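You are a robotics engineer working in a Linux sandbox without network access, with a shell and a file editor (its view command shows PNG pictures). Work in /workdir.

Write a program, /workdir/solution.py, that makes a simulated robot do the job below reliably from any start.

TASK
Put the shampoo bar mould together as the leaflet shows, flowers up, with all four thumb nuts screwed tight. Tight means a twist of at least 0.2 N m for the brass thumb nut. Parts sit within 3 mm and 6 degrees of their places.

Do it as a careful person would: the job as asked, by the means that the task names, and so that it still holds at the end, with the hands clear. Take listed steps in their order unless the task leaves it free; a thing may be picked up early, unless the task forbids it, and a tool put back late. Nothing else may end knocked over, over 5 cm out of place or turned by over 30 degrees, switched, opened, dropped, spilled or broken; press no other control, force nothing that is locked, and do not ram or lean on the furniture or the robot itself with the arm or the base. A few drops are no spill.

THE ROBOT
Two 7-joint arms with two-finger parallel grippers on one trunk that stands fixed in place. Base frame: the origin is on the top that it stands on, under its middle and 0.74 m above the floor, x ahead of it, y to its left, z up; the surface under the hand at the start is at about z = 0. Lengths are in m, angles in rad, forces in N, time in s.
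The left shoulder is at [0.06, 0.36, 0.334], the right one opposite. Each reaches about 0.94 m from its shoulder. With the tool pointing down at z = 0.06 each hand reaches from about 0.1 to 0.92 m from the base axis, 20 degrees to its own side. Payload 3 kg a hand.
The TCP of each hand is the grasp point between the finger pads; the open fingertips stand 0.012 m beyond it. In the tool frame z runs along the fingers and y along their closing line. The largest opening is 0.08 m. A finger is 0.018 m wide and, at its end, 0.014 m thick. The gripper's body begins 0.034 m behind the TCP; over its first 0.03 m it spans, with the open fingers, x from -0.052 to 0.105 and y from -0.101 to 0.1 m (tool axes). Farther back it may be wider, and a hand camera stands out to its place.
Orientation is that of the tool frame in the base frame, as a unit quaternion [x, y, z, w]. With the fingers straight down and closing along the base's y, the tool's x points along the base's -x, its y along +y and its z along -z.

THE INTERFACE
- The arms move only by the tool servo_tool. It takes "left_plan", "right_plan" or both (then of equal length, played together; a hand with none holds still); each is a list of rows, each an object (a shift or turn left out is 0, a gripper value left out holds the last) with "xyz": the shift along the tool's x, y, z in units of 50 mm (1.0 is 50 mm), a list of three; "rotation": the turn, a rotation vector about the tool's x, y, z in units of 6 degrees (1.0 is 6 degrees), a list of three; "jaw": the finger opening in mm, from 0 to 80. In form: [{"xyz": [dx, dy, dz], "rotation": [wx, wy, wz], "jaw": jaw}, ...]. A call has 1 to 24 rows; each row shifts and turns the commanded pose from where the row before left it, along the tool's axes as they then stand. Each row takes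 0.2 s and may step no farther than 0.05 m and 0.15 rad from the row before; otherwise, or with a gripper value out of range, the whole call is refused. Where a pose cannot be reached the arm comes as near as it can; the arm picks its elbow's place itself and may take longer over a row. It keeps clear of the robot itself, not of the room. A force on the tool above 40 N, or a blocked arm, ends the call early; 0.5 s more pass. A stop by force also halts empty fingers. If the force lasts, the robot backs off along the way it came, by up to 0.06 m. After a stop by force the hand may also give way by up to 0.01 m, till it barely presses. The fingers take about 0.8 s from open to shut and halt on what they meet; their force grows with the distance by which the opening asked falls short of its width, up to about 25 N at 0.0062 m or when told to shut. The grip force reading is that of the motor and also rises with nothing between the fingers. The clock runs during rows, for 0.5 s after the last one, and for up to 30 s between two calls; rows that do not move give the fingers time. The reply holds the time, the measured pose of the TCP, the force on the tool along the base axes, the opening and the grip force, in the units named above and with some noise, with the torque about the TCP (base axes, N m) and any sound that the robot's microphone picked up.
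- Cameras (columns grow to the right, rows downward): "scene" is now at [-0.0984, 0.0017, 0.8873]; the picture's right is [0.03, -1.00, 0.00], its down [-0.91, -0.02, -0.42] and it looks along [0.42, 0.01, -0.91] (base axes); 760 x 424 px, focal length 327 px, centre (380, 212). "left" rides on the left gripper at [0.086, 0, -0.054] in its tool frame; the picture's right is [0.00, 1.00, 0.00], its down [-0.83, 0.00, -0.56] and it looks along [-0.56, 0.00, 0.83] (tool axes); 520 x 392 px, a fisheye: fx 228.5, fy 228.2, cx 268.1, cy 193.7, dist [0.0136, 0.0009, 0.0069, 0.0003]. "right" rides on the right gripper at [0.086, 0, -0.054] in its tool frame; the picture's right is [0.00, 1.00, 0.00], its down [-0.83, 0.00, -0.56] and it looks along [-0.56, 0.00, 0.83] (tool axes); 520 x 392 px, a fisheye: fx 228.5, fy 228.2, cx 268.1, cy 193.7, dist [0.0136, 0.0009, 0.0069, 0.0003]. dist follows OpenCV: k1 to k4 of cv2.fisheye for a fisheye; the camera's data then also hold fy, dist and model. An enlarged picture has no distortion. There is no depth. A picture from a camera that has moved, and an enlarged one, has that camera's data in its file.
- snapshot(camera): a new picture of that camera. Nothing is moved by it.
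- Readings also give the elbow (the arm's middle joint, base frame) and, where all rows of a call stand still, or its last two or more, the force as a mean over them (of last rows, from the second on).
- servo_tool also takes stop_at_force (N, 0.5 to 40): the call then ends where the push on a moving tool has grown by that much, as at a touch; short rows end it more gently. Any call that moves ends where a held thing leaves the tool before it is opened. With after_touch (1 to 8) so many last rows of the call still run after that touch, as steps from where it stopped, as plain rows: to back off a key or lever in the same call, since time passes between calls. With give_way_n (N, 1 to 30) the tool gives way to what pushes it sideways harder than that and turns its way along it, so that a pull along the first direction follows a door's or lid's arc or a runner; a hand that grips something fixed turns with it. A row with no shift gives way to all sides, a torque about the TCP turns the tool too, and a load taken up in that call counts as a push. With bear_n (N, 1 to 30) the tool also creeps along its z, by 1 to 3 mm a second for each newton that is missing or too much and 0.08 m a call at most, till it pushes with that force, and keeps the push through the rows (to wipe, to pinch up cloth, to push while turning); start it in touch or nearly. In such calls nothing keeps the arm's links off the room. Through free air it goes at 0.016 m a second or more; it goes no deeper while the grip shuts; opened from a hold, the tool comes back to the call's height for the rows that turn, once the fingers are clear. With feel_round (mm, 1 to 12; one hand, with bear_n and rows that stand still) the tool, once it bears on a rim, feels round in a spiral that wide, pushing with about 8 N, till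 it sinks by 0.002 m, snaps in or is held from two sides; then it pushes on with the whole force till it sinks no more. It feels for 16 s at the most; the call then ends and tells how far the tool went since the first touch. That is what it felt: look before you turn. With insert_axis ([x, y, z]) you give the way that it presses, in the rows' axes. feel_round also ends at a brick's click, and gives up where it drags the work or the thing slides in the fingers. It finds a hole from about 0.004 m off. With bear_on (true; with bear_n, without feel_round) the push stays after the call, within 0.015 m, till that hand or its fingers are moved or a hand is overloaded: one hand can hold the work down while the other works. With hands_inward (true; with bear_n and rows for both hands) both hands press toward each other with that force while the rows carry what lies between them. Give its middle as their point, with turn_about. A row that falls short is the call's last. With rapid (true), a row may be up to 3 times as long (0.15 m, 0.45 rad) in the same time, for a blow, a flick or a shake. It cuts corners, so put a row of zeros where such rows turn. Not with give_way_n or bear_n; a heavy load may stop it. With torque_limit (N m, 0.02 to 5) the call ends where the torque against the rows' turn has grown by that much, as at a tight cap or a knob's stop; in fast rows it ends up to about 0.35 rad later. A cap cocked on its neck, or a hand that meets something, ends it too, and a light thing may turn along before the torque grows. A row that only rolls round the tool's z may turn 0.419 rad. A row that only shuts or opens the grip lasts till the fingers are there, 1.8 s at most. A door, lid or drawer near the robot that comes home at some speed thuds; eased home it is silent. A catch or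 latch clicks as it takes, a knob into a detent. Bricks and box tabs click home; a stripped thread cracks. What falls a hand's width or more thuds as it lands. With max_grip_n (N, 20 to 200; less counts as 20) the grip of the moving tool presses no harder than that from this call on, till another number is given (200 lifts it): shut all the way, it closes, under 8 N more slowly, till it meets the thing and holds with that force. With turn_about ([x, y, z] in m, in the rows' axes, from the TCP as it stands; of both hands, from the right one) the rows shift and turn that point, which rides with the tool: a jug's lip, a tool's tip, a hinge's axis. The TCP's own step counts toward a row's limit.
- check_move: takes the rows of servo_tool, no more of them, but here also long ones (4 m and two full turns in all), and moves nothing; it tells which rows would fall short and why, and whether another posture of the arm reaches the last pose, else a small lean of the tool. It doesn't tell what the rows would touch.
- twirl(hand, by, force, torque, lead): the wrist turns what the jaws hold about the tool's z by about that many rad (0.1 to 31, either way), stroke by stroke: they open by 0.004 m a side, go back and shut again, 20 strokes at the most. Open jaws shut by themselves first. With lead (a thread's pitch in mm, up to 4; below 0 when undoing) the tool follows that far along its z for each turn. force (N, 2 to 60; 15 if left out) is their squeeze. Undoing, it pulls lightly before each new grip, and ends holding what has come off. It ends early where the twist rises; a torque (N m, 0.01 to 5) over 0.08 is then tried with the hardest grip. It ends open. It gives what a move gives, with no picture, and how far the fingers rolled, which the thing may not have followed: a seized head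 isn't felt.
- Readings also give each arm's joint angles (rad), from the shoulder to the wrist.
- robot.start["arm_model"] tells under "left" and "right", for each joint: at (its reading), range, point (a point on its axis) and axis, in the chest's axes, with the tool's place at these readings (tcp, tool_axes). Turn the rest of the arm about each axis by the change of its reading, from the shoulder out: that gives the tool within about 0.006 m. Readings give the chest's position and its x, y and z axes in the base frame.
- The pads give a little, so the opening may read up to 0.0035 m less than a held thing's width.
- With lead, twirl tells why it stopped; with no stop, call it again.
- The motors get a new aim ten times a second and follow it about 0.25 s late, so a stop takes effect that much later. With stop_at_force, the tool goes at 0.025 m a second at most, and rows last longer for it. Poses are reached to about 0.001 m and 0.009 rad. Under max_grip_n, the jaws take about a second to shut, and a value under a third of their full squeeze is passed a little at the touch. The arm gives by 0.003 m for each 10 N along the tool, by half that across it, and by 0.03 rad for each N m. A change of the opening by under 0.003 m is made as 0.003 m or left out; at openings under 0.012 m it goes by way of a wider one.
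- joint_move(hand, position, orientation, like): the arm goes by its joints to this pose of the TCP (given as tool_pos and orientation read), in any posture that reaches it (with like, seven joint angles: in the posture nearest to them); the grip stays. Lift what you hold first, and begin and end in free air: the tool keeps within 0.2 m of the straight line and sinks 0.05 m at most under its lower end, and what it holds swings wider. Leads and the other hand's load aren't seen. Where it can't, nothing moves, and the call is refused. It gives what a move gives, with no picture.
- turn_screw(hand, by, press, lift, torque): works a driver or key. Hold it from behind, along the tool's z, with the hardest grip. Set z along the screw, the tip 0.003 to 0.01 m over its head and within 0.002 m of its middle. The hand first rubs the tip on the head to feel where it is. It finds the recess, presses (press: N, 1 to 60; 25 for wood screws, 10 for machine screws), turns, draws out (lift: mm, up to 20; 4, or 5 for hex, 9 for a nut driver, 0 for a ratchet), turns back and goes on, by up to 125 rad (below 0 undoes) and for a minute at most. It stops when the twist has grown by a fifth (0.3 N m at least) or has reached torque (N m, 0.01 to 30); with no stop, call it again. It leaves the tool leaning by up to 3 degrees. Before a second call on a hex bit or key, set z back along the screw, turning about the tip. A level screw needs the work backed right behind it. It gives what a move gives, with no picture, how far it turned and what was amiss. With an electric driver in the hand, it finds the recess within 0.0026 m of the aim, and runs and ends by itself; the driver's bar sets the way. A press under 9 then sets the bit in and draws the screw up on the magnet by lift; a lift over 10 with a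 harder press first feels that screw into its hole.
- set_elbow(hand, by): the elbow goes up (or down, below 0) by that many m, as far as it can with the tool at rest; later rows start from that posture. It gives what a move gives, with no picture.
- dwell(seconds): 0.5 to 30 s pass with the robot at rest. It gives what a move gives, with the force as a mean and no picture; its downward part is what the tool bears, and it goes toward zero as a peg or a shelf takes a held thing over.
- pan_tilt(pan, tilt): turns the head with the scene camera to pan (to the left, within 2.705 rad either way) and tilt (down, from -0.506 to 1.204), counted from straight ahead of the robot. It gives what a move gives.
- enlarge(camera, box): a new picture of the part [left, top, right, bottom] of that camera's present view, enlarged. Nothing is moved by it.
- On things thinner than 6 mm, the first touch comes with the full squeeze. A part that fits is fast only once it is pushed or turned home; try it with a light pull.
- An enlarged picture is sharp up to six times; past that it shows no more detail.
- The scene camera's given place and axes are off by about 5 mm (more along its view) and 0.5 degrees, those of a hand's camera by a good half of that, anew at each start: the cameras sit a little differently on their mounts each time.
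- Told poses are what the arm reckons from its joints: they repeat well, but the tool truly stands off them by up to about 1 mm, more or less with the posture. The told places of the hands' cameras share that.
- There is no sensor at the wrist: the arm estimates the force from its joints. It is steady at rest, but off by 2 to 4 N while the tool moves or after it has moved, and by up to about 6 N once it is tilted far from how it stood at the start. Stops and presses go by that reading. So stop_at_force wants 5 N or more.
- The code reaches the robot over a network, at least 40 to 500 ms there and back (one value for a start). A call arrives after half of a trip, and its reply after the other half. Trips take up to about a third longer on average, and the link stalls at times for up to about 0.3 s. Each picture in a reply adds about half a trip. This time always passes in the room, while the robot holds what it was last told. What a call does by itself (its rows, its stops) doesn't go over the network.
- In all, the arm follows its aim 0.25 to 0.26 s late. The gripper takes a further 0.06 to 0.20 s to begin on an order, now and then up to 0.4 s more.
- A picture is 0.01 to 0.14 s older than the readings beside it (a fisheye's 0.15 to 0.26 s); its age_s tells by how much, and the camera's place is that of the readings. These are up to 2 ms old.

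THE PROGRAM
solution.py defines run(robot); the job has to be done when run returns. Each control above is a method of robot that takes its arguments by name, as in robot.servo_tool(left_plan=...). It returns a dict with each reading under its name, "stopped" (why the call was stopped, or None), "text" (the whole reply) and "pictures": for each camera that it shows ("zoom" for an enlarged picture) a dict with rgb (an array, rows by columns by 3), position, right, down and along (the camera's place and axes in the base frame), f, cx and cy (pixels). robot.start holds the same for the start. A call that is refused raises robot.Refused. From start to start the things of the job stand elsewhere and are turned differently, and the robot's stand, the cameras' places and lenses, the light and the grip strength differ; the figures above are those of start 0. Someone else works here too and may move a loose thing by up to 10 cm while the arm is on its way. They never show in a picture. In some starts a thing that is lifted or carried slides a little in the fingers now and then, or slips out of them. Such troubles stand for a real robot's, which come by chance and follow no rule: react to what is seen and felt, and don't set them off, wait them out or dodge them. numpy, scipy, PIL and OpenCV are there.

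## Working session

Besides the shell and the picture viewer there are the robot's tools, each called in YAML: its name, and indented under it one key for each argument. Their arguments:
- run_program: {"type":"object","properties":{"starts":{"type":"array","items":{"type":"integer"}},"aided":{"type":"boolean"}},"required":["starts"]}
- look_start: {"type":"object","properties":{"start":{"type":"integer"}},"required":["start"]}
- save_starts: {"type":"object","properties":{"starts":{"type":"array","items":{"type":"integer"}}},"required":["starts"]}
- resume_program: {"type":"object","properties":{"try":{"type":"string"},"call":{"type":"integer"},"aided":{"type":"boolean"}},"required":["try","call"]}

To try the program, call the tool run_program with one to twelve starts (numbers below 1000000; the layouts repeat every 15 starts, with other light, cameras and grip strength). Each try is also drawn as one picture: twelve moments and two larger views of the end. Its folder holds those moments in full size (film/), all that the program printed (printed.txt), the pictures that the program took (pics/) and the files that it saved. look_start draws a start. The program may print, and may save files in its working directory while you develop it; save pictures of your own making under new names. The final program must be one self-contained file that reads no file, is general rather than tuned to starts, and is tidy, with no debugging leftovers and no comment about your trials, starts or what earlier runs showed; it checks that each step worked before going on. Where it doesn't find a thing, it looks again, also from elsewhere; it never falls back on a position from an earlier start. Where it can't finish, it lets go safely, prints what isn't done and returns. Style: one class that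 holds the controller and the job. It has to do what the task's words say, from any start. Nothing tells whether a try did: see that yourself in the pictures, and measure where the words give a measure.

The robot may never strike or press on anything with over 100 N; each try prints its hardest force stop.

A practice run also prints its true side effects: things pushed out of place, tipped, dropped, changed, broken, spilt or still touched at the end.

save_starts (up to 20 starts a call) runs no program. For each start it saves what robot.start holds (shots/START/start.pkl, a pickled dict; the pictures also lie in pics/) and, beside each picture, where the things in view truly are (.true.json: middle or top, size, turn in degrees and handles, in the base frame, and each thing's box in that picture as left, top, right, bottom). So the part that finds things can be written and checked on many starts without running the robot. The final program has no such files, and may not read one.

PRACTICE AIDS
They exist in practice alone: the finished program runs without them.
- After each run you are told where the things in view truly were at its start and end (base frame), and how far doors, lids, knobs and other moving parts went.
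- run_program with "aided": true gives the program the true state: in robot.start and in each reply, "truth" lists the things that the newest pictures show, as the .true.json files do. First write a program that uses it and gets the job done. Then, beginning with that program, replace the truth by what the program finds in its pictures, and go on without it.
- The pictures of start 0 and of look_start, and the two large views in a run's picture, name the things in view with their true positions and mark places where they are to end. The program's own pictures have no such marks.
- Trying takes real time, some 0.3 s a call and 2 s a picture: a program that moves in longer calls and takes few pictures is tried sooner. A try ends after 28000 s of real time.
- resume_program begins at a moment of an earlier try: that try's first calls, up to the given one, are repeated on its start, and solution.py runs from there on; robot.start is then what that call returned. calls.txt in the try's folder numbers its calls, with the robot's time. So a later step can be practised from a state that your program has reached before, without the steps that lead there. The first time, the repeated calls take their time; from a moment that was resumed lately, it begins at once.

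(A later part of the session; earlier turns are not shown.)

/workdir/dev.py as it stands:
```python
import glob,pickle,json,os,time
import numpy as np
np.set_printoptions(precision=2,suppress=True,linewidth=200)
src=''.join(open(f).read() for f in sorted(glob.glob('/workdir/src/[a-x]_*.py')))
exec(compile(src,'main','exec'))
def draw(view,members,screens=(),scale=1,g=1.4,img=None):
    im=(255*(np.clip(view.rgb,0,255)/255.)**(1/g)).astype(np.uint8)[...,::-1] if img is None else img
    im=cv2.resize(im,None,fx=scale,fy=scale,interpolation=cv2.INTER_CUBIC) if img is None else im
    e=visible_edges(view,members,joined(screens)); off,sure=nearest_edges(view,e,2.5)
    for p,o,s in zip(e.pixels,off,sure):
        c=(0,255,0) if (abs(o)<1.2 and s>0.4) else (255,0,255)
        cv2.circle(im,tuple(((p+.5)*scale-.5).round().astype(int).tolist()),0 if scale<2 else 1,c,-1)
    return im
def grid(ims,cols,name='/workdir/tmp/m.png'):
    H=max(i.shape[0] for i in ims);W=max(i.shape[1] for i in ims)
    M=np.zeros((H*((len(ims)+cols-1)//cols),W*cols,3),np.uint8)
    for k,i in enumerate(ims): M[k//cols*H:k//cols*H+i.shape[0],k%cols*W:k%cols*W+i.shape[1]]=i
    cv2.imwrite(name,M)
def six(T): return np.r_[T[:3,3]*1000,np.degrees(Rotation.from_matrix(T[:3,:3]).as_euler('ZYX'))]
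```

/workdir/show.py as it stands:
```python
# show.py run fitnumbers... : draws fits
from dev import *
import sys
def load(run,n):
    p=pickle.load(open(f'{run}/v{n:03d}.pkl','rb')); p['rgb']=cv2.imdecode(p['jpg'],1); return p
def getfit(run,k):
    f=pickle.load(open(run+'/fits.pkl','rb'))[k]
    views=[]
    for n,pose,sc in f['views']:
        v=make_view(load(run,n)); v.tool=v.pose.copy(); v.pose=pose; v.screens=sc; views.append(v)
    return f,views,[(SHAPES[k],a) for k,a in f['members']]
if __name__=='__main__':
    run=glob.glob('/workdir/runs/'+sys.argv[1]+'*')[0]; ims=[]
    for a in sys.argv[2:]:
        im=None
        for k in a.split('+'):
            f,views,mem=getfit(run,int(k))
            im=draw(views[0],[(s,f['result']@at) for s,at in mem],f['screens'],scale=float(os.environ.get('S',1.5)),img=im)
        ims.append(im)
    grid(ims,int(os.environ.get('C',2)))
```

```bash
cd /workdir; export PYTHONPATH=$PYTHONPATH:.:tmp; cat plantest.py; ls runs/019_start139/state*; grep "^TAKE clamp" runs/019_start139/log.txt; python - <<'E'
from dev import *
st=pickle.load(open('runs/019_start139/state216.pkl','rb')) if os.path.exists('runs/019_start139/state216.pkl') else None
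print(st and st['fitted'])
E
```

```text
# offline: survey from recorded tiles (runs/014), then plan the whole job
import sys
from show import *
C=pickle.load(open('tmp/colours.pkl','rb'))
NAMES = {"mould base": "base", "brass thumb nut": "thumb nut"}
def six(T): return np.r_[T[:3,3]*1000,np.degrees(Rotation.from_matrix(T[:3,:3]).as_euler('ZYX'))]
st=pickle.load(open('shots/0/start.pkl','rb'))
for n in sys.argv[1:]:
    job=MouldAssembler(Record(start=st)); T=time.time()
    run='runs/014_start'+n
    if not os.path.exists(run): run='runs/014_start106'
    views=[make_view(load(run,k)) for k in range(2,6)]
    for v in views: v.pose=inverse(C[run]['G'])@v.pose
    s=make_sight(views); job.room=find_room(s)
    if run.endswith(n):
        job.find_base(s); job.find_parts(s); truth=C[run]['truth']
        print(n,'missing',[k for k in KINDS if job.missing(k)],'err',max(min(np.linalg.norm(apply(p.pose,SHAPES[p.kind].middle)-t['centre'])*1000 for t in truth if NAMES.get(t['name'],t['name'])==p.kind) for p in job.loose).round(1),'%.1fs'%(time.time()-T))
    else:
        truth=json.load(open(f'shots/{n}/pics/000_scene.true.json'))['things']
        sh=frame((np.array(next(t['centre'] for t in truth if t['name']=='long divider'))-[0.493,0.11,0])*[1,1,0])
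        r=job.room; r.mat.pose=sh@r.mat.pose; r.bench=placed(r.bench,sh); r.fixtures=placed(r.fixtures,sh)
    for t in truth:
        kind=NAMES.get(t['name'],t['name']); pose=frame([*t['centre'][:2],t['foot_top_z'][0]],t['yaw']*DEG*('nut' not in kind))
        if kind=='base': job.base=on_mat(pose)
        elif kind in KINDS:
            if t['tilt']>2: pose=resting_poses(SHAPES[kind],pose,job.room.mat)[-1]
            job.admit(Record(kind=kind,pose=pose))
    job.holders=joined(holder_boxes(p) for p in job.loose if 'divider' in p.kind)
    out=[]; T=time.time(); worst=0
    for seat in SEATS:
        for k in range(3):
            t=time.time()
            try: plan,fits=job.choose(seat)
            except RuntimeError: out.append('NONE '+seat.kind+str([six(p.pose)[:2] for p in job.loose if p.kind==seat.kind])); job.fitted+=1; break
            finally: worst=max(worst,time.time()-t)
            if fits: job.loose=[p for p in job.loose if p is not plan.part]; job.fitted+=1; tag=''
            else: tag='STAGE%s->%s'%(six(plan.part.pose)[:2].round(),six(plan.goal)[:2].round()); plan.part.pose=on_mat(plan.goal)
            job.working=plan.hand; g=plan.grip
            out.append('%s%s%s%s%s:%.1f'%(tag,plan.hand[0],'o%.0f'%(g.offset/MM) if g.offset else '','p%.0f'%(g.pitch/DEG) if g.pitch else '','r%.0f'%(g.roll/DEG) if g.roll else '',plan.cost))
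            if fits: break
        if seat.kind=='thumb nut':
            try: w=job.plan_turning(seat); out.append('T%s%d'%(w.hand[0],w.steps)); job.working=w.hand
            except RuntimeError: out.append('NOTURN')
    print(n,' '.join(out),'%.1fs worst %.1f'%(time.time()-T,worst),flush=True)
runs/019_start139/state027.pkl
runs/019_start139/state047.pkl
runs/019_start139/state068.pkl
runs/019_start139/state089.pkl
runs/019_start139/state111.pkl
runs/019_start139/state132.pkl
runs/019_start139/state153.pkl
runs/019_start139/state174.pkl
runs/019_start139/state195.pkl
runs/019_start139/state216.pkl
runs/019_start139/state276.pkl
runs/019_start139/state308.pkl
runs/019_start139/state331.pkl
runs/019_start139/state350.pkl
runs/019_start139/state426.pkl
runs/019_start139/state464.pkl
runs/019_start139/state492.pkl
runs/019_start139/state541.pkl
runs/019_start139/state560.pkl
runs/019_start139/state599.pkl
runs/019_start139/state641.pkl
runs/019_start139/state672.pkl
runs/019_start139/state674.pkl
TAKE clamp bar [ 308.3 -149.5    8.2   90.1   -0.     0.1] left grip [-27.    0.   19.5 180.    0.    0. ] roll 0 cost 4.7 open 34/34 drop 0.0 goal [228.1 125.3  74.3  73.3  -0.1  -0.1]
TAKE clamp bar [357.8 309.4   8.2 179.9   0.    0. ] right grip [ 0.  0. 17.  0.  0.  0.] roll 0 cost 3.7 open 34/34 drop 0.0 goal [229.  125.5  73.1  72.9  -0.1  -0.4]
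TAKE clamp bar [379.4 394.7   8.1  -0.   -0.2   0.1] right grip [  0.    0.   19.5 180.    0.    0. ] roll 9 cost 6.0 open 34/34 drop 0.0 goal [ 228.8  125.5   73.3 -107.1    0.1    0.4]
TAKE clamp bar [329.7 499.9   8.1  13.4  -0.1   0.2] left grip [ 0.  0. 17.  0.  0.  0.] roll 0 cost 4.2 open 34/34 drop 0.0 goal [ 420.3   66.3   74.2 -107.     0.     0. ]
TAKE clamp bar [328.4 498.8   7.8  13.5   0.1   0. ] left grip [ 0.   0.  14.5  0.   0.   0. ] roll 0 cost 2.8 open 34/34 drop 0.0 goal [ 420.3   66.3   74.2 -107.     0.     0. ]
TAKE clamp bar [328.5 498.7   7.7  13.6  -0.   -0. ] left grip [14.  0. 17.  0.  0.  0.] roll 0 cost 3.1 open 34/34 drop 0.0 goal [ 420.3   66.3   74.2 -107.     0.     0. ]
9
```

```bash
cd /workdir && ls && wc -l src/*.py && cat build.sh && cat src/a_geometry.py src/b_shapes.py
```

```text
build.sh
dev.py
kin.py
lib0.py
mont.py
pics
plantest.py
rect.py
runs
shots
show.py
solution.py
src
start0
t1.py
t10.py
t11.py
t12.py
t13.py
t14.py
t15.py
t16.py
t17.py
t18.py
t19.py
t2.py
t20.py
t21.py
t22.py
t23.py
t24.py
t25.py
t26.py
t27.py
t3.py
t4.py
t5.py
t6.py
t7.py
t8.py
t9.py
tmp
  131 src/a_geometry.py
  168 src/b_shapes.py
  212 src/c_edges.py
  191 src/d_search.py
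  140 src/e_arm.py
  810 src/m_job.py
  121 src/y_log.py
 1773 total
#!/bin/bash
# build.sh log|final|extra.py [state.pkl]
cd /workdir
case $1 in
 log) cat src/[a-x]_*.py src/y_log.py > solution.py;;
 final) cat src/[a-x]_*.py > solution.py;;
 *) cat src/[a-x]_*.py src/y_log.py $1 > solution.py
    [ -n "$2" ] && python -c "
import base64,zlib,sys
print('BLOB = %r' % base64.b64encode(zlib.compress(open('$2','rb').read())).decode())" >> solution.py;;
esac
python -c "import ast;ast.parse(open('solution.py').read())" && wc -l solution.py
"""Put the shampoo bar mould together as its leaflet shows.

Parts are found by their colour and outline, measured by fitting their known shapes to the
edges in the pictures, carried to their seats on the base and checked there.
"""
import functools
import itertools
from types import SimpleNamespace as Record

import cv2
import numpy as np
from scipy.spatial.transform import Rotation

MM = 0.001
DEG = np.pi / 180
UP = np.array([0.0, 0.0, 1.0])


# ---------------------------------------------------------------- poses and boxes

def changed(record, **fields):
    return Record(**{**vars(record), **fields})


def frame(xyz=(0, 0, 0), yaw=0.0, pitch=0.0, roll=0.0):
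    """A pose as a 4 x 4 matrix."""
    pose = np.eye(4)
    pose[:3, :3] = Rotation.from_euler("ZYX", [yaw, pitch, roll]).as_matrix()
    pose[:3, 3] = xyz
    return pose


def inverse(pose):
    return np.linalg.inv(pose)


def apply(pose, points):
    return np.asarray(points, float) @ pose[:3, :3].T + pose[:3, 3]


def shifted(pose, by):
    moved = pose.copy()
    moved[:3, 3] += by
    return moved


def nudged(pose, twist, axes, about):
    """The pose shifted by twist[:3] and turned by twist[3:] about a point, in the given axes."""
    turn = Rotation.from_rotvec(axes @ twist[3:]).as_matrix()
    moved = np.eye(4)
    moved[:3, :3] = turn @ pose[:3, :3]
    moved[:3, 3] = about + turn @ (pose[:3, 3] - about) + axes @ twist[:3]
    return moved


def turn_between(first, second):
    """The rotation vector from one pose to another, in the axes that both are given in."""
    return Rotation.from_matrix(second[:3, :3] @ first[:3, :3].T).as_rotvec()


def apart(first, second, lever):
    """How far two poses differ at a point that lies the lever's length from their origin."""
    return np.linalg.norm(np.r_[(first - second)[:3, 3], lever * turn_between(first, second)])


def unit(vectors):
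    return vectors / (np.linalg.norm(vectors, axis=-1, keepdims=True) + 1e-12)


def wrap(angle, period=2 * np.pi):
    return (angle + period / 2) % period - period / 2


def heading(pose):
    return np.arctan2(pose[1, 0], pose[0, 0])


def blocks(limits):
    """Boxes from rows of (x0, x1, y0, y1, z0, z1) in mm. A box is centre, half size and axes."""
    limits = np.sort(np.array(limits, float).reshape(-1, 3, 2), axis=2) * MM
    axes = np.tile(np.eye(3).ravel(), (len(limits), 1))
    return np.hstack([limits.mean(2), (limits[..., 1] - limits[..., 0]) / 2, axes])


def placed(boxes, pose, grow=0.0):
    axes = pose[:3, :3] @ boxes[:, 6:].reshape(-1, 3, 3)
    return np.hstack([apply(pose, boxes[:, :3]), boxes[:, 3:6] + grow, axes.reshape(-1, 9)])


def joined(groups):
    return np.vstack([np.zeros((0, 15))] + list(groups))


def corners(boxes):
    signs = np.array(list(itertools.product((-1, 1), repeat=3)))
    offsets = np.einsum("bij,bkj->bki", boxes[:, 6:].reshape(-1, 3, 3), signs * boxes[:, None, 3:6])
    return boxes[:, None, :3] + offsets


def gap(first, second, far=0.03):
    """The least distance between two sets of boxes, below 0 where they overlap, at most far."""
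    extent = [np.einsum("bij,bj->bi", np.abs(b[:, 6:].reshape(-1, 3, 3)), b[:, 3:6])
              for b in (first, second)]
    apart = np.abs(first[:, None, :3] - second[None, :, :3]) - extent[0][:, None] - extent[1][None]
    rows, columns = np.nonzero(apart.max(2) < far)
    if not len(rows):
        return far
    first, second = first[rows], second[columns]
    a, b = (boxes[:, 6:].reshape(-1, 3, 3).transpose(0, 2, 1) for boxes in (first, second))
    across = np.cross(a[:, :, None], b[:, None]).reshape(-1, 9, 3)
    across = np.where(np.linalg.norm(across, axis=2, keepdims=True) > 1e-4, unit(across), a[:, :1])
    axes = np.concatenate([a, b, across], axis=1)
    distance = np.abs(np.einsum("pki,pi->pk", axes, first[:, :3] - second[:, :3]))
    for sides, boxes in ((a, first), (b, second)):
        distance -= np.einsum("pkj,pj->pk", np.abs(axes @ sides.transpose(0, 2, 1)), boxes[:, 3:6])
    return min(far, distance.max(1).min())


def hidden(points, eye, boxes):
    """Which points a box hides from the eye."""
    covered = np.zeros(len(points), bool)
    rays = points - eye
    for box in boxes:
        axes = box[6:].reshape(3, 3)
        start, step = (eye - box[:3]) @ axes, rays @ axes + 1e-12
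        near, far = (-box[3:6] - start) / step, (box[3:6] - start) / step
        enter, leave = np.minimum(near, far).max(1), np.maximum(near, far).min(1)
        covered |= (enter < leave) & (enter < 1) & (leave > 0)
    return covered


# ---------------------------------------------------------------- the kit, in mm
# A part's frame lies in the middle of its underside, x along its length and z up.
# An edge sample is a row of point, direction, the normals of its two faces, the ways across
# these faces, and the radius of a round side whose outline it stands for.

SPACING = 2.0
MAT = 8.2
BOARD = 19.5
ROD_TOP = 90.0
RODS = [(x, y) for x in (-100.1, 100.1) for y in (-76.2, 76.2)]
PINS = [(x, y) for x in (-54.0, 54.0) for y in (-27.0, 27.0)]


def samples(points, along, normals, ways, radius=0.0):
    columns = [np.asarray(points) * MM, along, *normals, *(np.asarray(way) * MM for way in ways)]
    rows = np.hstack([np.broadcast_to(column, (len(points), 3)) for column in columns])
    return np.hstack([rows, np.full((len(rows), 1), radius * MM)])


def line(start, end, normals, ways, radius=0.0):
    start, end = np.array(start, float), np.array(end, float)
    length = np.linalg.norm(end - start)
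    count = int(length / SPACING) if length > 2.5 else 0
    points = start + np.outer((np.arange(count) + 0.5) / max(count, 1), end - start)
    return samples(points, unit(end - start), normals, ways, radius)


def rim(centre, radius, side, width, depth, face=1):
    """The rim of a disc (side 1) or a hole (side -1) on the top (face 1) or underside (face -1)."""
    angles = np.linspace(0, 2 * np.pi, max(16, int(2 * np.pi * radius / SPACING)), endpoint=False)
    out = np.stack([np.cos(angles), np.sin(angles), 0 * angles], 1)
    return samples(np.array(centre) + radius * out, np.cross(UP, out), (face * UP, side * out),
                   (-side * width * out, -face * depth * UP))


def post(x, y, radius, low, high):
    none = (np.zeros(3), np.zeros(3))
    return np.vstack([line((x, y, low), (x, y, high), none, none, side * radius)
                      for side in (-1, 1)])


def prism(outline, thickness):
    """The edges of a board whose face has this outline of (x, z), running anticlockwise."""
    outline = np.insert(np.array(outline, float), 1, 0.0, axis=1)
    ahead, behind = np.roll(outline, -1, 0) - outline, np.roll(outline, 1, 0) - outline
    outward = unit(np.cross([0, 1, 0], ahead))
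    half = np.array([0, thickness / 2, 0])
    edges = []
    for index, corner in enumerate(outline):
        for side in (-1, 1):
            edges.append(line(corner + side * half, corner + ahead[index] + side * half,
                              (side * unit(half), outward[index]),
                              (-min(12, np.ptp(outline[:, 2])) * outward[index], -2 * side * half)))
        edges.append(line(corner - half, corner + half, (outward[index], outward[index - 1]),
                          (ahead[index], behind[index])))
    return np.vstack(edges)


def shape(size, edges, limits):
    size = np.array(size) * MM
    return Record(size=size, middle=size * UP / 2, edges=np.vstack(edges), boxes=blocks(limits))


def panel(length, thickness, height, upper=(), lower=(), ears=(0, 0), bevel=1.5):
    """A wall or divider with notches (middle, width, depth) and ears (length, height)."""
    def notched(notches, level, way):
        points = []
        for middle, width, depth in sorted(notches, reverse=way < 0):
            first, last = middle - way * width / 2, middle + way * width / 2
            points += [(first - way * bevel, level), (first, level + way * bevel),
                       (first, level + way * depth), (last, level + way * depth),
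                       (last, level + way * bevel), (last + way * bevel, level)]
        return points

    end, body, shoulder = length / 2, length / 2 - ears[0], height - ears[1]
    side = [(body, 0), (body, shoulder), (end, shoulder)] if ears[0] else [(end, 0)]
    outline = (notched(lower, 0, 1) + side + [(end, height)] + notched(upper, height, -1)
               + [(-end, height)] + [(-x, z) for x, z in side[::-1]])
    cuts = sorted({-end, -body, body, end} | {middle + way * width / 2 for way in (-1, 1)
                                              for middle, width, _ in (*upper, *lower)})
    limits = []
    for first, last in zip(cuts, cuts[1:]):
        cut = [sum(depth for middle, width, depth in notches
                   if abs(first + last - 2 * middle) < width) for notches in (lower, upper)]
        low = shoulder if abs(first + last) > 2 * body else cut[0]
        limits.append((first, last, -thickness / 2, thickness / 2, low, height - cut[1]))
    return shape((length, thickness, height), [prism(outline, thickness)], limits)


def slab(length, width, height):
    outline = [(-length / 2, 0), (length / 2, 0), (length / 2, height), (-length / 2, height)]
    return prism(outline, width), (-length / 2, length / 2, -width / 2, width / 2, 0, height)


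def drilled(length, width, height, hole_at, radius):
    edges, limits = slab(length, width, height)
    holes = [rim((x, 0, z), radius, -1, 6, 50, face) for x in (-hole_at, hole_at)
             for z, face in ((0, -1), (height, 1))]
    return shape((length, width, height), [edges] + holes, [limits])


def mould_base():
    edges, limits = slab(236, 190, BOARD)
    rods = [post(x, y, 3, BOARD + 6, ROD_TOP - 3) for x, y in RODS]
    posts = [(x - 2, x + 2, y - 2, y + 2, BOARD, top)
             for places, top in ((RODS, ROD_TOP), (PINS, BOARD + 10)) for x, y in places]
    return shape((236, 190, BOARD), [edges] + rods, [limits] + posts)


def thumb_nut():
    rims = [rim((0, 0, 14), 11.25, 1, 8, 50), rim((0, 0, 14), 3.3, -1, 8, 50)]
    return shape((26, 26, 14), rims, [(-10.5, 10.5, -4, 4, 0, 14), (-4, 4, -10.5, 10.5, 0, 14),
                                      (-8, 8, -8, 8, 0, 14)])


SHAPES = {
    "base": mould_base(),
    "flower plate": drilled(156, 48, 9.6, 54, 3.5),
    "short wall": panel(152, 12, 51, upper=[(-58.2, 13.2, 23.3), (0, 5, 16), (58.2, 13.2, 23.3)]),
    "long wall": panel(220, 12, 46.3, upper=[(-27, 5, 15.6), (27, 5, 15.6)],
                       lower=[(-85.15, 13.2, 23.3), (85.15, 13.2, 23.3)]),
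    "long divider": panel(182, 4, 45.8, upper=[(-27, 5, 18.5), (27, 5, 18.5)], ears=(12.7, 15.1)),
    "short divider": panel(128, 4, 35, lower=[(0, 5, 17.5)], ears=(12.8, 14.4)),
    "clamp bar": drilled(176, 20, 12, 76.2, 3.75),
    "thumb nut": thumb_nut(),
    "leaflet": panel(423.5, 1, 300),
    "mat": panel(320, 800, MAT),
}


def boxes_of(part):
    return placed(SHAPES[part.kind].boxes, part.pose)


def holder_boxes(divider):
    """The low holders that a divider stands in at first."""
    half = SHAPES[divider.kind].size[0] / 2 / MM - 22
    return placed(blocks([(-half, half, -10, 10, 0, 10)]), divider.pose)


def on_mat(pose):
    """The pose laid level on the mat."""
    return frame([*pose[:2, 3], MAT * MM], heading(pose))


def grounded(form, pose):
    """The pose raised or lowered until the shape's lowest corner is at height 0."""
    return shifted(pose, -corners(placed(form.boxes, pose))[..., 2].min() * UP)


def make_seat(kind, x, y, level, yaw, entry, drop, proud=2.0):
    """A part's place on the base, with three heights over it: where the part first meets its
    guides, from where it may be left to slide down them, and where it may come to rest."""
    return Record(kind=kind, pose=frame(np.array([x, y, BOARD + level]) * MM, yaw * DEG),
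                  entry=entry * MM, drop=drop * MM, proud=proud * MM)


SEATS = [
    *(make_seat("flower plate", 0, y, 0, 0, 10, 6.5, 3) for y in (-27, 27)),
    *(make_seat("short wall", x, 0, -5, 90, 15, 1.5) for x in (-85.15, 85.15)),
    *(make_seat("long wall", 0, y, 0, 0, 46, 6) for y in (-58.2, 58.2)),
    make_seat("long divider", 0, 0, 0, 0, 46, 4),
    *(make_seat("short divider", x, 0, 10.2, 90, 36, 6) for x in (-27, 27)),
    *(make_seat("clamp bar", x, 0, 46.8, 90, 24, 10) for x in (-100.1, 100.1)),
    *(make_seat("thumb nut", x, y, 59.0, 0, 11.5, 5.8, 7) for x, y in RODS),
]
```

```bash
cd /workdir && cat src/c_edges.py src/d_search.py
```

```text
# ---------------------------------------------------------------- measuring with edges

COLOUR_AXES = np.array([[0.45, 0.9, 0.55], [0.75, -0.9, 0.55], [0.35, 0.0, -1.1]], np.float32)
STEP = 0.5


def make_lens(picture):
    return Record(pose=camera_pose(picture), dist=picture.get("dist"),
                  size=np.array(picture["rgb"].shape[1::-1]),
                  focal=np.array([picture["f"], picture.get("fy", picture["f"])]),
                  centre=np.array([picture["cx"], picture["cy"]]) - 0.5)


def make_view(picture):
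    """A picture with its camera, prepared for finding edges."""
    smooth = cv2.GaussianBlur(np.asarray(picture["rgb"], np.float32), (0, 0), 0.8)
    mixed = smooth @ COLOUR_AXES
    lit = cv2.blur(smooth.max(2), (9, 9)) > 8
    grain = np.median(np.linalg.norm(np.diff(mixed, axis=1), axis=2)[lit[:, 1:]])
    usable = cv2.erode(lit.astype(np.uint8), np.ones((9, 9)), borderValue=0) > 0
    return changed(make_lens(picture), rgb=smooth, mixed=mixed, grain=max(grain, 0.5),
                   usable=usable, screens=joined([]))


def project(view, points):
    """Pixel coordinates of points in the base frame; far outside for those behind the camera."""
    local = (points - view.pose[:3, 3]) @ view.pose[:3, :3]
    if view.dist is None:
        scale = 1 / np.maximum(local[..., 2], 1e-4)
    else:
        radius = np.hypot(local[..., 0], local[..., 1]) + 1e-9
        angle = np.arctan2(radius, local[..., 2])
        scale = angle * np.polyval([*view.dist[::-1], 1], angle ** 2) / radius
    return local[..., :2] * scale[..., None] * view.focal + view.centre


def in_sight(view, pixels):
    column, row = np.moveaxis(np.clip(pixels, 0, view.size - 1).round().astype(int), -1, 0)
    return view.usable[row, column]


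def read(image, pixels):
    """The image's values at an array of pixel coordinates with at least one row."""
    pixels = pixels.astype(np.float32)
    return cv2.remap(image, pixels[..., 0], pixels[..., 1], cv2.INTER_LINEAR,
                     borderMode=cv2.BORDER_REPLICATE)


def visible_edges(view, members, screens):
    """Where the view should show clean edges of the members, a list of (shape, pose)."""
    eye = view.pose[:3, 3]
    found = []
    for index, (form, pose) in enumerate(members):
        vectors = form.edges[:, :18].reshape(-1, 6, 3) @ pose[:3, :3].T
        radius = form.edges[:, 18:]
        points = vectors[:, 0] + pose[:3, 3]
        points += radius * unit(np.cross(vectors[:, 1], eye - points))
        facing = np.einsum("nfi,ni->nf", vectors[:, 2:4], eye - points) > 0
        pixels = project(view, points)
        keep = (facing.any(1) | (radius[:, 0] != 0)) & in_sight(view, pixels)
        points, vectors, facing, pixels = points[keep], vectors[keep], facing[keep], pixels[keep]
        slope = np.stack([project(view, points + 1e-5 * axis) - pixels for axis in np.eye(3)], 2)
        along = np.einsum("nui,ni->nu", slope, vectors[:, 1]) / 1e-5
        normal = unit(along[:, ::-1] * [1, -1])
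        pull = np.einsum("nu,nui->ni", normal, slope) / 1e-5
        widths = np.abs(np.einsum("nfi,ni->nf", vectors[:, 4:6], pull))
        blurred = (facing & (widths > 0.5) & (widths < 2.5)).any(1)
        others = [placed(other.boxes, at, 0.8 * MM)
                  for number, (other, at) in enumerate(members) if number != index]
        cover = joined([placed(form.boxes, pose, -0.25 * MM), screens, view.screens] + others)
        keep = ~blurred & ~hidden(points, eye, cover)
        weight = np.minimum(1, np.linalg.norm(along, axis=1) * SPACING * MM / 3)
        found.append(np.column_stack([points, pixels, normal, pull, weight,
                                      np.full(len(points), index), ~facing.all(1)])[keep])
    found = np.vstack(found)
    return Record(points=found[:, :3], pixels=found[:, 3:5], normal=found[:, 5:7],
                  pull=found[:, 7:10], weight=found[:, 10], member=found[:, 11],
                  outline=found[:, 12] > 0)


def contrast(view, edges, reach):
    """How much of an edge the picture shows at each step across each sample, in units of grain."""
    offsets = np.arange(-reach - STEP, reach + 1.5 * STEP, STEP)
    if not len(edges.pixels):
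        return np.zeros((0, len(offsets) - 2))
    track = edges.pixels[:, None] + offsets[:, None] * edges.normal[:, None]
    along = 1.5 * edges.normal[:, None, ::-1] * [1, -1]
    before, middle, after = (read(view.mixed, track + side * along) for side in (-1, 0, 1))
    mean = (before + middle + after) / 3
    across = np.linalg.norm(mean[:, 2:] - mean[:, :-2], axis=2) / (2 * STEP)
    lengthwise = np.linalg.norm(after - before, axis=2)[:, 1:-1] / 3
    return np.maximum(across - 0.7 * lengthwise, 0) / view.grain * in_sight(view, track[:, 1:-1])


def certainty(strength):
    return strength ** 2 / (strength ** 2 + 3.0 ** 2)


def nearest_edges(view, edges, reach):
    """For each sample, the offset of the likeliest edge in pixels and how sure that edge is."""
    profile = contrast(view, edges, reach)
    offsets = np.arange(-reach, reach + STEP / 2, STEP)[1:-1]
    before, middle, after = profile[:, :-2], profile[:, 1:-1], profile[:, 2:]
    peaks = np.where((middle > before) & (middle >= after), middle, 0)
    best = (np.sqrt(peaks) * np.exp(-(offsets / reach) ** 2)).argmax(1)
    before, middle, after, peak = (values[np.arange(len(best)), best]
                                   for values in (before, middle, after, peaks))
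    fine = np.clip((after - before) / (2 * (2 * middle - before - after) + 1e-9), -0.5, 0.5)
    return offsets[best] + STEP * fine, certainty(peak)


def leverage(edges, axes, about):
    """Pixels that each sample moves across its edge for each component of a twist."""
    return np.hstack([edges.pull @ axes, np.cross(edges.points - about, edges.pull) @ axes])


def best_twist(profile, rates, weight, doubt):
    """The twist within the doubt that lays the samples on the most edges, by random search."""
    generator = np.random.default_rng(0)
    rows, middle = np.arange(len(profile)), profile.shape[1] // 2
    padded = np.pad(certainty(profile), ((0, 0), (1, 1))).astype(np.float32)
    seeds, width = np.zeros((1, 6)), 1.0
    for blur in (5.0, 3.0, 2.0, 1.0):
        table = cv2.GaussianBlur(padded, (0, 1), blur)
        tries = seeds[generator.integers(len(seeds), size=1200)]
        tries = np.vstack([seeds, tries + generator.normal(size=tries.shape) * doubt * width])
        columns = np.clip((tries @ rates.T / STEP).round().astype(int) + middle + 1,
                          0, padded.shape[1] - 1)
        score = table[rows, columns] @ weight * (1 - 0.006 * ((tries / doubt) ** 2).sum(1))
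        seeds, width = tries[np.argsort(-score)[:12]], width * 0.35
    return seeds[0]


def spread(across, up, tilt, turn):
    """How far a pose may be off, from mm and degrees."""
    return np.array([across * MM, across * MM, up * MM, tilt * DEG, tilt * DEG, turn * DEG])


def fit(views, members, pose, doubt, screens=(), axes=np.eye(3), rough=True):
    """Fit the pose of a rigid group of members, each a (shape, pose in the group), to the views.

    The doubt says how far the pose may be off, along and about the axes.
    """
    doubt, screens = np.array(doubt, float), joined(screens)
    middle = apply(members[0][1], members[0][0].middle)
    drift = np.zeros(6)

    def edges_in(view):
        return visible_edges(view, [(form, pose @ at) for form, at in members], screens)

    for scale in (1.0, 0.4) if rough else ():
        seen = [edges_in(view) for view in views]
        rates = np.vstack([leverage(edges, axes, apply(pose, middle)) for edges in seen])
        if len(rates) < 8:
            break
        reach = int(np.clip(2 * scale * np.linalg.norm(rates * doubt, axis=1).max(), 4, 70))
        profile = np.vstack([contrast(view, edges, reach) for view, edges in zip(views, seen)])
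        weight = np.concatenate([edges.weight for edges in seen])
        thin = slice(None, None, len(rates) // 500 + 1)
        twist = best_twist(profile[thin], rates[thin], weight[thin], doubt * scale)
        pose, drift = nudged(pose, twist, axes, apply(pose, middle)), drift + twist
    for reach in (4, 3, 2.5, 2.5):
        seen = [edges_in(view) for view in views]
        rates = np.vstack([leverage(edges, axes, apply(pose, middle)) for edges in seen])
        offset, sure = np.hstack([nearest_edges(view, edges, reach)
                                  for view, edges in zip(views, seen)])
        weight = np.concatenate([edges.weight for edges in seen])
        twist = robust_step(rates, offset, weight * sure, reach / 4, drift, doubt)
        pose, drift = nudged(pose, twist, axes, apply(pose, middle)), drift + twist
    agree = sure * (np.abs(offset - rates @ twist) < 1.2)
    share = weight[:, None] * rates ** 2
    return Record(pose=pose, amount=weight.sum(), support=agree @ weight / (weight.sum() + 1e-9),
                  by_axis=agree @ share / (share.sum(0) + 1e-9))


def robust_step(rates, offset, weight, tolerance, drift, doubt):
    """The step that best explains the offsets, with outliers damped and the doubt as a prior."""
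    step = np.zeros(len(doubt))
    for _ in range(5):
        trust = weight / (1 + ((offset - rates @ step) / tolerance) ** 2)
        knowledge = rates.T @ (rates * trust[:, None]) + np.diag(doubt ** -2.0)
        step = np.linalg.solve(knowledge, rates.T @ (trust * offset) - drift / doubt ** 2)
    return step


def fit_mount(views, members, pose):
    """The correction of a hand camera's told pose that makes its views of one thing agree."""
    doubt = np.array([4 * MM] * 3 + [0.5 * DEG] * 3
                      + [20 * MM, 20 * MM, 0.05 * MM, 0.05 * DEG, 0.05 * DEG, 5 * DEG])
    fits = [fit([view], members, pose, spread(5, 3, 0.3, 1.5)) for view in views]
    seen = [visible_edges(view, [(form, found.pose @ at) for form, at in members], joined([]))
            for view, found in zip(views, fits)]
    matches = [nearest_edges(view, edges, 2.5) for view, edges in zip(views, seen)]
    weight = np.concatenate([edges.weight * sure for edges, (_, sure) in zip(seen, matches)])
    mount, drift = np.eye(4), np.zeros(12)
    for tolerance in (20, 3, 1, 0.7):
        rates, misses = [], []
        for view, found, edges, (offset, _) in zip(views, fits, seen, matches):
            camera = changed(view, pose=view.pose @ mount)
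            now = Record(pull=edges.pull, points=apply(pose @ inverse(found.pose), edges.points))
            misses.append(offset + ((edges.pixels - project(camera, now.points)) * edges.normal).sum(1))
            rates.append(np.hstack([-leverage(now, camera.pose[:3, :3], camera.pose[:3, 3]),
                                    leverage(now, np.eye(3), pose[:3, 3])]))
        rates, misses = np.vstack(rates), np.concatenate(misses)
        step = robust_step(rates, misses, weight, tolerance, drift, doubt)
        mount = mount @ nudged(np.eye(4), step[:6], np.eye(3), np.zeros(3))
        pose, drift = nudged(pose, step[6:], np.eye(3), pose[:3, 3]), drift + step
    agree = np.abs(misses - rates @ step) < 1.2
    return Record(mount=mount, pose=pose, agreement=agree @ weight / (weight.sum() + 1e-9),
                  support=min(found.support for found in fits))




# ---------------------------------------------------------------- finding things by colour
# A colour is log(red / green), log(blue / green) and log(green), each less that of the mat.

CELL = 2 * MM
BENCH = np.stack(np.meshgrid(np.arange(-0.02, 0.64, CELL), np.arange(-0.56, 0.66, CELL),
                             indexing="ij"), -1)
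COLOURS = {
    "mat": ((0.0, 0.0, -0.05), (0.025, 0.04, 0.4)),
    "table": ((0.18, -0.14, 0.3), (0.03, 0.05, 0.4)),
    "light wood": ((0.37, -0.35, 0.0), (0.05, 0.08, 0.4)),
    "dark wood": ((0.39, -0.18, -0.75), (0.07, 0.09, 0.35)),
    "pink": ((0.58, 0.19, 0.0), (0.12, 0.08, 0.4)),
    "pale": ((0.105, 0.025, 0.35), (0.04, 0.045, 0.4)),
    "cloth": ((-0.5, 0.05, -0.3), (0.12, 0.06, 0.5)),
    "brass": ((0.39, -1.25, -0.3), (0.1, 0.3, 0.5)),
}
PAINT = {"base": "light wood", "flower plate": "pink", "short wall": "dark wood",
         "long wall": "light wood", "thumb nut": "brass", "clamp bar": "pale",
         "long divider": "pale", "short divider": "pale"}
KINDS = list(PAINT)[1:]


def colours_at(views, points):
    """The colour that one camera's views show at a grid of points; NaN where none shows it."""
    total, count = np.zeros(points.shape, np.float32), np.zeros(points.shape[:2] + (1,), np.float32)
    for view in views:
        pixels = project(view, points)
        shown = np.all((pixels > 0) & (pixels < view.size - 1), axis=-1) & in_sight(view, pixels)
        total += read(view.rgb, pixels) * shown[..., None]
        count += shown[..., None]
    red, green, blue = np.moveaxis(np.log(total / np.where(count > 0, count, np.nan) + 4), -1, 0)
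    return np.stack([red - green, blue - green, green], -1)


def level(height):
    return np.dstack([BENCH, np.full(BENCH.shape[:2], height)])


def mat_colour(views):
    """The mat's colour in these views: that of the greenest of the large surfaces."""
    colours = colours_at(views, level(MAT * MM)[::3, ::3]).reshape(-1, 3)
    colours = colours[np.isfinite(colours[:, 0])]
    seeds = colours[::len(colours) // 400 + 1]
    alike = np.all(np.abs(seeds[:, None, :2] - colours[:, :2]) < (0.025, 0.05), axis=2)
    counts = alike.sum(1)
    large = counts > 0.15 * counts.max()
    greenest = large & (seeds[:, 0] < seeds[large, 0].min() + 0.04)
    return np.median(colours[alike[np.argmax(counts * greenest)]], axis=0)


def materials(colours):
    """For each name in COLOURS, how likely each of the colours is to show it."""
    likely = {name: np.exp(-0.5 * (((np.nan_to_num(colours, nan=9) - mean) / width) ** 2).sum(-1))
              for name, (mean, width) in COLOURS.items()}
    total = sum(likely.values()) + 0.002
    return {name: (value / total).astype(np.float32) for name, value in likely.items()}


def make_sight(views):
    """One camera's views of the bench, with maps of the materials at any height."""
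    mat = mat_colour(views)

    def at(points):
        return materials(colours_at(views, points) - mat)

    return Record(views=views, at=at, chart=functools.cache(lambda height: at(level(height))))


def find_patch(sight, material, height):
    """A box of this height round all that shows a material, its x pointing ahead, or None."""
    area = cv2.morphologyEx((sight.chart(MAT * MM)[material] > 0.5).astype(np.uint8), cv2.MORPH_OPEN,
                            np.ones((9, 9)))
    count, labels, stats, _ = cv2.connectedComponentsWithStats(area)
    if count < 2:
        return None
    sizes = stats[:, cv2.CC_STAT_AREA] * (np.arange(count) > 0)
    points = BENCH[(sizes > 0.1 * sizes.max())[labels]]
    yaw = wrap(cv2.minAreaRect((points / MM).astype(np.float32))[2], 90) * DEG
    local = points @ frame(yaw=yaw)[:2, :2]
    low, high = local.min(0), local.max(0)
    pose, half = frame(yaw=yaw) @ frame([*(low + high) / 2, 0]), (high - low) / 2
    limits = np.r_[np.outer(half, [-1, 1]).ravel() / MM, 0, height]
    return Record(pose=pose, boxes=placed(blocks(limits), pose))


def matches(chart, size, count):
    """The level poses where a rectangle of this size covers the chart best and stands out of it."""
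    half, border = np.array(size[:2]) / 2, 6 * MM
    reach = int((np.linalg.norm(half) + 2 * border) / CELL)
    offsets = np.stack(np.mgrid[-reach:reach + 1, -reach:reach + 1], -1) * CELL
    padded = np.pad(chart, reach)
    yaws = np.arange(0, np.pi, 3 * DEG if half[0] > 20 * MM else np.pi)
    best, best_yaw = np.full(chart.shape, -1.0), np.zeros(chart.shape)
    for yaw in yaws:
        outside = (np.abs(offsets @ frame(yaw=yaw)[:2, :2]) - half).max(-1)
        inside = np.clip(0.5 - outside / CELL, 0, 1)
        ring = (outside > CELL) & (outside < CELL + border)
        kernel = (inside / inside.sum() - 0.7 * ring / ring.sum()).astype(np.float32)
        score = cv2.matchTemplate(padded, kernel, cv2.TM_CCORR)
        best, best_yaw = np.maximum(score, best), np.where(score > best, yaw, best_yaw)
    poses = []
    while len(poses) < count and best.max() > 0.2:
        cell = np.unravel_index(best.argmax(), best.shape)
        poses.append(frame([*BENCH[cell], 0], best_yaw[cell]))
        local = np.abs((BENCH - BENCH[cell]) @ poses[-1][:2, :2])
        best[np.all(local < np.maximum(half, 9 * MM), axis=-1)] = -1
    return poses


def resting_poses(form, pose, mat):
    """How a thing may rest at this place: on the mat, on the table or tipped over the mat's edge."""
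    centre = apply(pose, form.middle)
    local = apply(inverse(mat.pose), centre)[:2]
    side = np.argmax(np.abs(local) - mat.half)
    beyond, outward = abs(local[side]) - mat.half[side], np.sign(local[side]) * mat.pose[:3, side]
    flat = frame(centre * [1, 1, 0], heading(pose))
    extent = (corners(placed(form.boxes, flat)) @ outward).max() - centre @ outward
    margin, poses = 6 * MM, []
    if beyond < margin:
        poses.append(shifted(flat, MAT * MM * UP))
    if beyond > extent - margin:
        poses.append(flat)
    if -margin < beyond < extent + margin:
        tilt = np.arcsin(min(MAT * MM / (extent + np.clip(beyond, MM, extent)), 0.65))
        tipped = nudged(flat, np.r_[0, 0, 0, tilt * np.cross(UP, outward)], np.eye(3),
                        apply(flat, form.middle))
        poses.append(grounded(form, tipped))
    return poses


def tilt_of(pose):
    return np.arccos(min(pose[2, 2], 1))


def sureness(found):
    """How well a picture bears out a fit, as a whole and in the least sure of its level ways."""
    return (found.support + found.by_axis[[0, 1, 5]].min()) / 2 * min(found.amount / 25, 1)


def fit_resting(views, form, pose, mat, across, screens):
    """The best fit of a thing that lies about near this pose."""
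    members, fits = [(form, np.eye(4))], []
    for start in resting_poses(form, pose, mat):
        tipped = tilt_of(start) > 0.1 * DEG
        doubt = spread(across, 1 if tipped else 0.4, tilt_of(start) / DEG / 6 + 0.4, across / 2)
        fits.append(fit(views, members, start, doubt, screens, frame(yaw=heading(pose))[:3, :3]))
    best = max(fits, key=sureness)
    if best.support > 0.45 and best.by_axis[0] < 0.55:
        doubt = spread(0.3, 0.2, 0.1, 0.1) + [2.5 * across * MM, 0, 0, 0, 0, 0]
        fits.append(fit(views, members, best.pose, doubt, screens, best.pose[:3, :3]))
    return max(fits, key=sureness)


def paint_share(sight, kind, pose):
    """The share of a thing's top that shows its colour at this pose."""
    shares = np.stack(np.mgrid[-0.4:0.4:9j, -0.3:0.3:3j, 1:1:1j], -1)[:, :, 0]
    return sight.at(apply(pose, shares * SHAPES[kind].size))[PAINT[kind]].mean()


def likely_places(sight, kind, count, alike):
    """Level poses where a thing's colour is seen and isn't that of the boxes that look alike."""
    size, eye = SHAPES[kind].size, sight.views[0].pose[:3, 3]
    height = round(MAT * MM + size[2] * (0.7 if "divider" in kind else 0.95), 3)
    foot = sight.chart(MAT * MM)
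    chart = np.minimum(sight.chart(height)[PAINT[kind]], 1 - foot["mat"] - foot["table"])
    shown = chart > 0.1
    chart[shown] *= ~hidden(eye + (level(height)[shown] - eye) * eye[2] / (eye[2] - height), eye, alike)
    return matches(chart, size, count)


def find_room(sight):
    """The mat, the surfaces that things lie on and what else the hands have to keep clear of."""
    patch, cloth = find_patch(sight, "mat", MAT), find_patch(sight, "cloth", 50)
    pad, sheet = SHAPES["mat"], SHAPES["leaflet"]
    mat = patch and fit(sight.views, [(pad, np.eye(4))], patch.pose, spread(6, 0.1, 0.05, 0.5))
    if not mat or mat.support < 0.25:
        raise RuntimeError("the mat isn't seen")
    mat.half = pad.size[:2] / 2
    behind = mat.pose @ frame([mat.half[0] + 6 * MM, 0, 0], 90 * DEG, 0, 30 * DEG)
    leaflet = placed(sheet.boxes, fit(sight.views, [(sheet, np.eye(4))], behind,
                                      spread(8, 0.1, 0.2, 1)).pose, MM)
    back, end = mat.half / MM
    fences = blocks([(back + 210, 800, -800, 800, 0, 1000), (-800, 800, end + 175, end + 400, 0, 130),
                     (-800, 800, -end - 245, -end - 400, 0, 1000)])
    table = blocks([(-500, 1000, -1000, 1000, -50, 0)])
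    return Record(mat=mat, bench=joined([placed(pad.boxes, mat.pose), table]), leaflet=leaflet,
                  fixtures=joined([leaflet, placed(fences, mat.pose)] + ([cloth.boxes] if cloth else [])))
```

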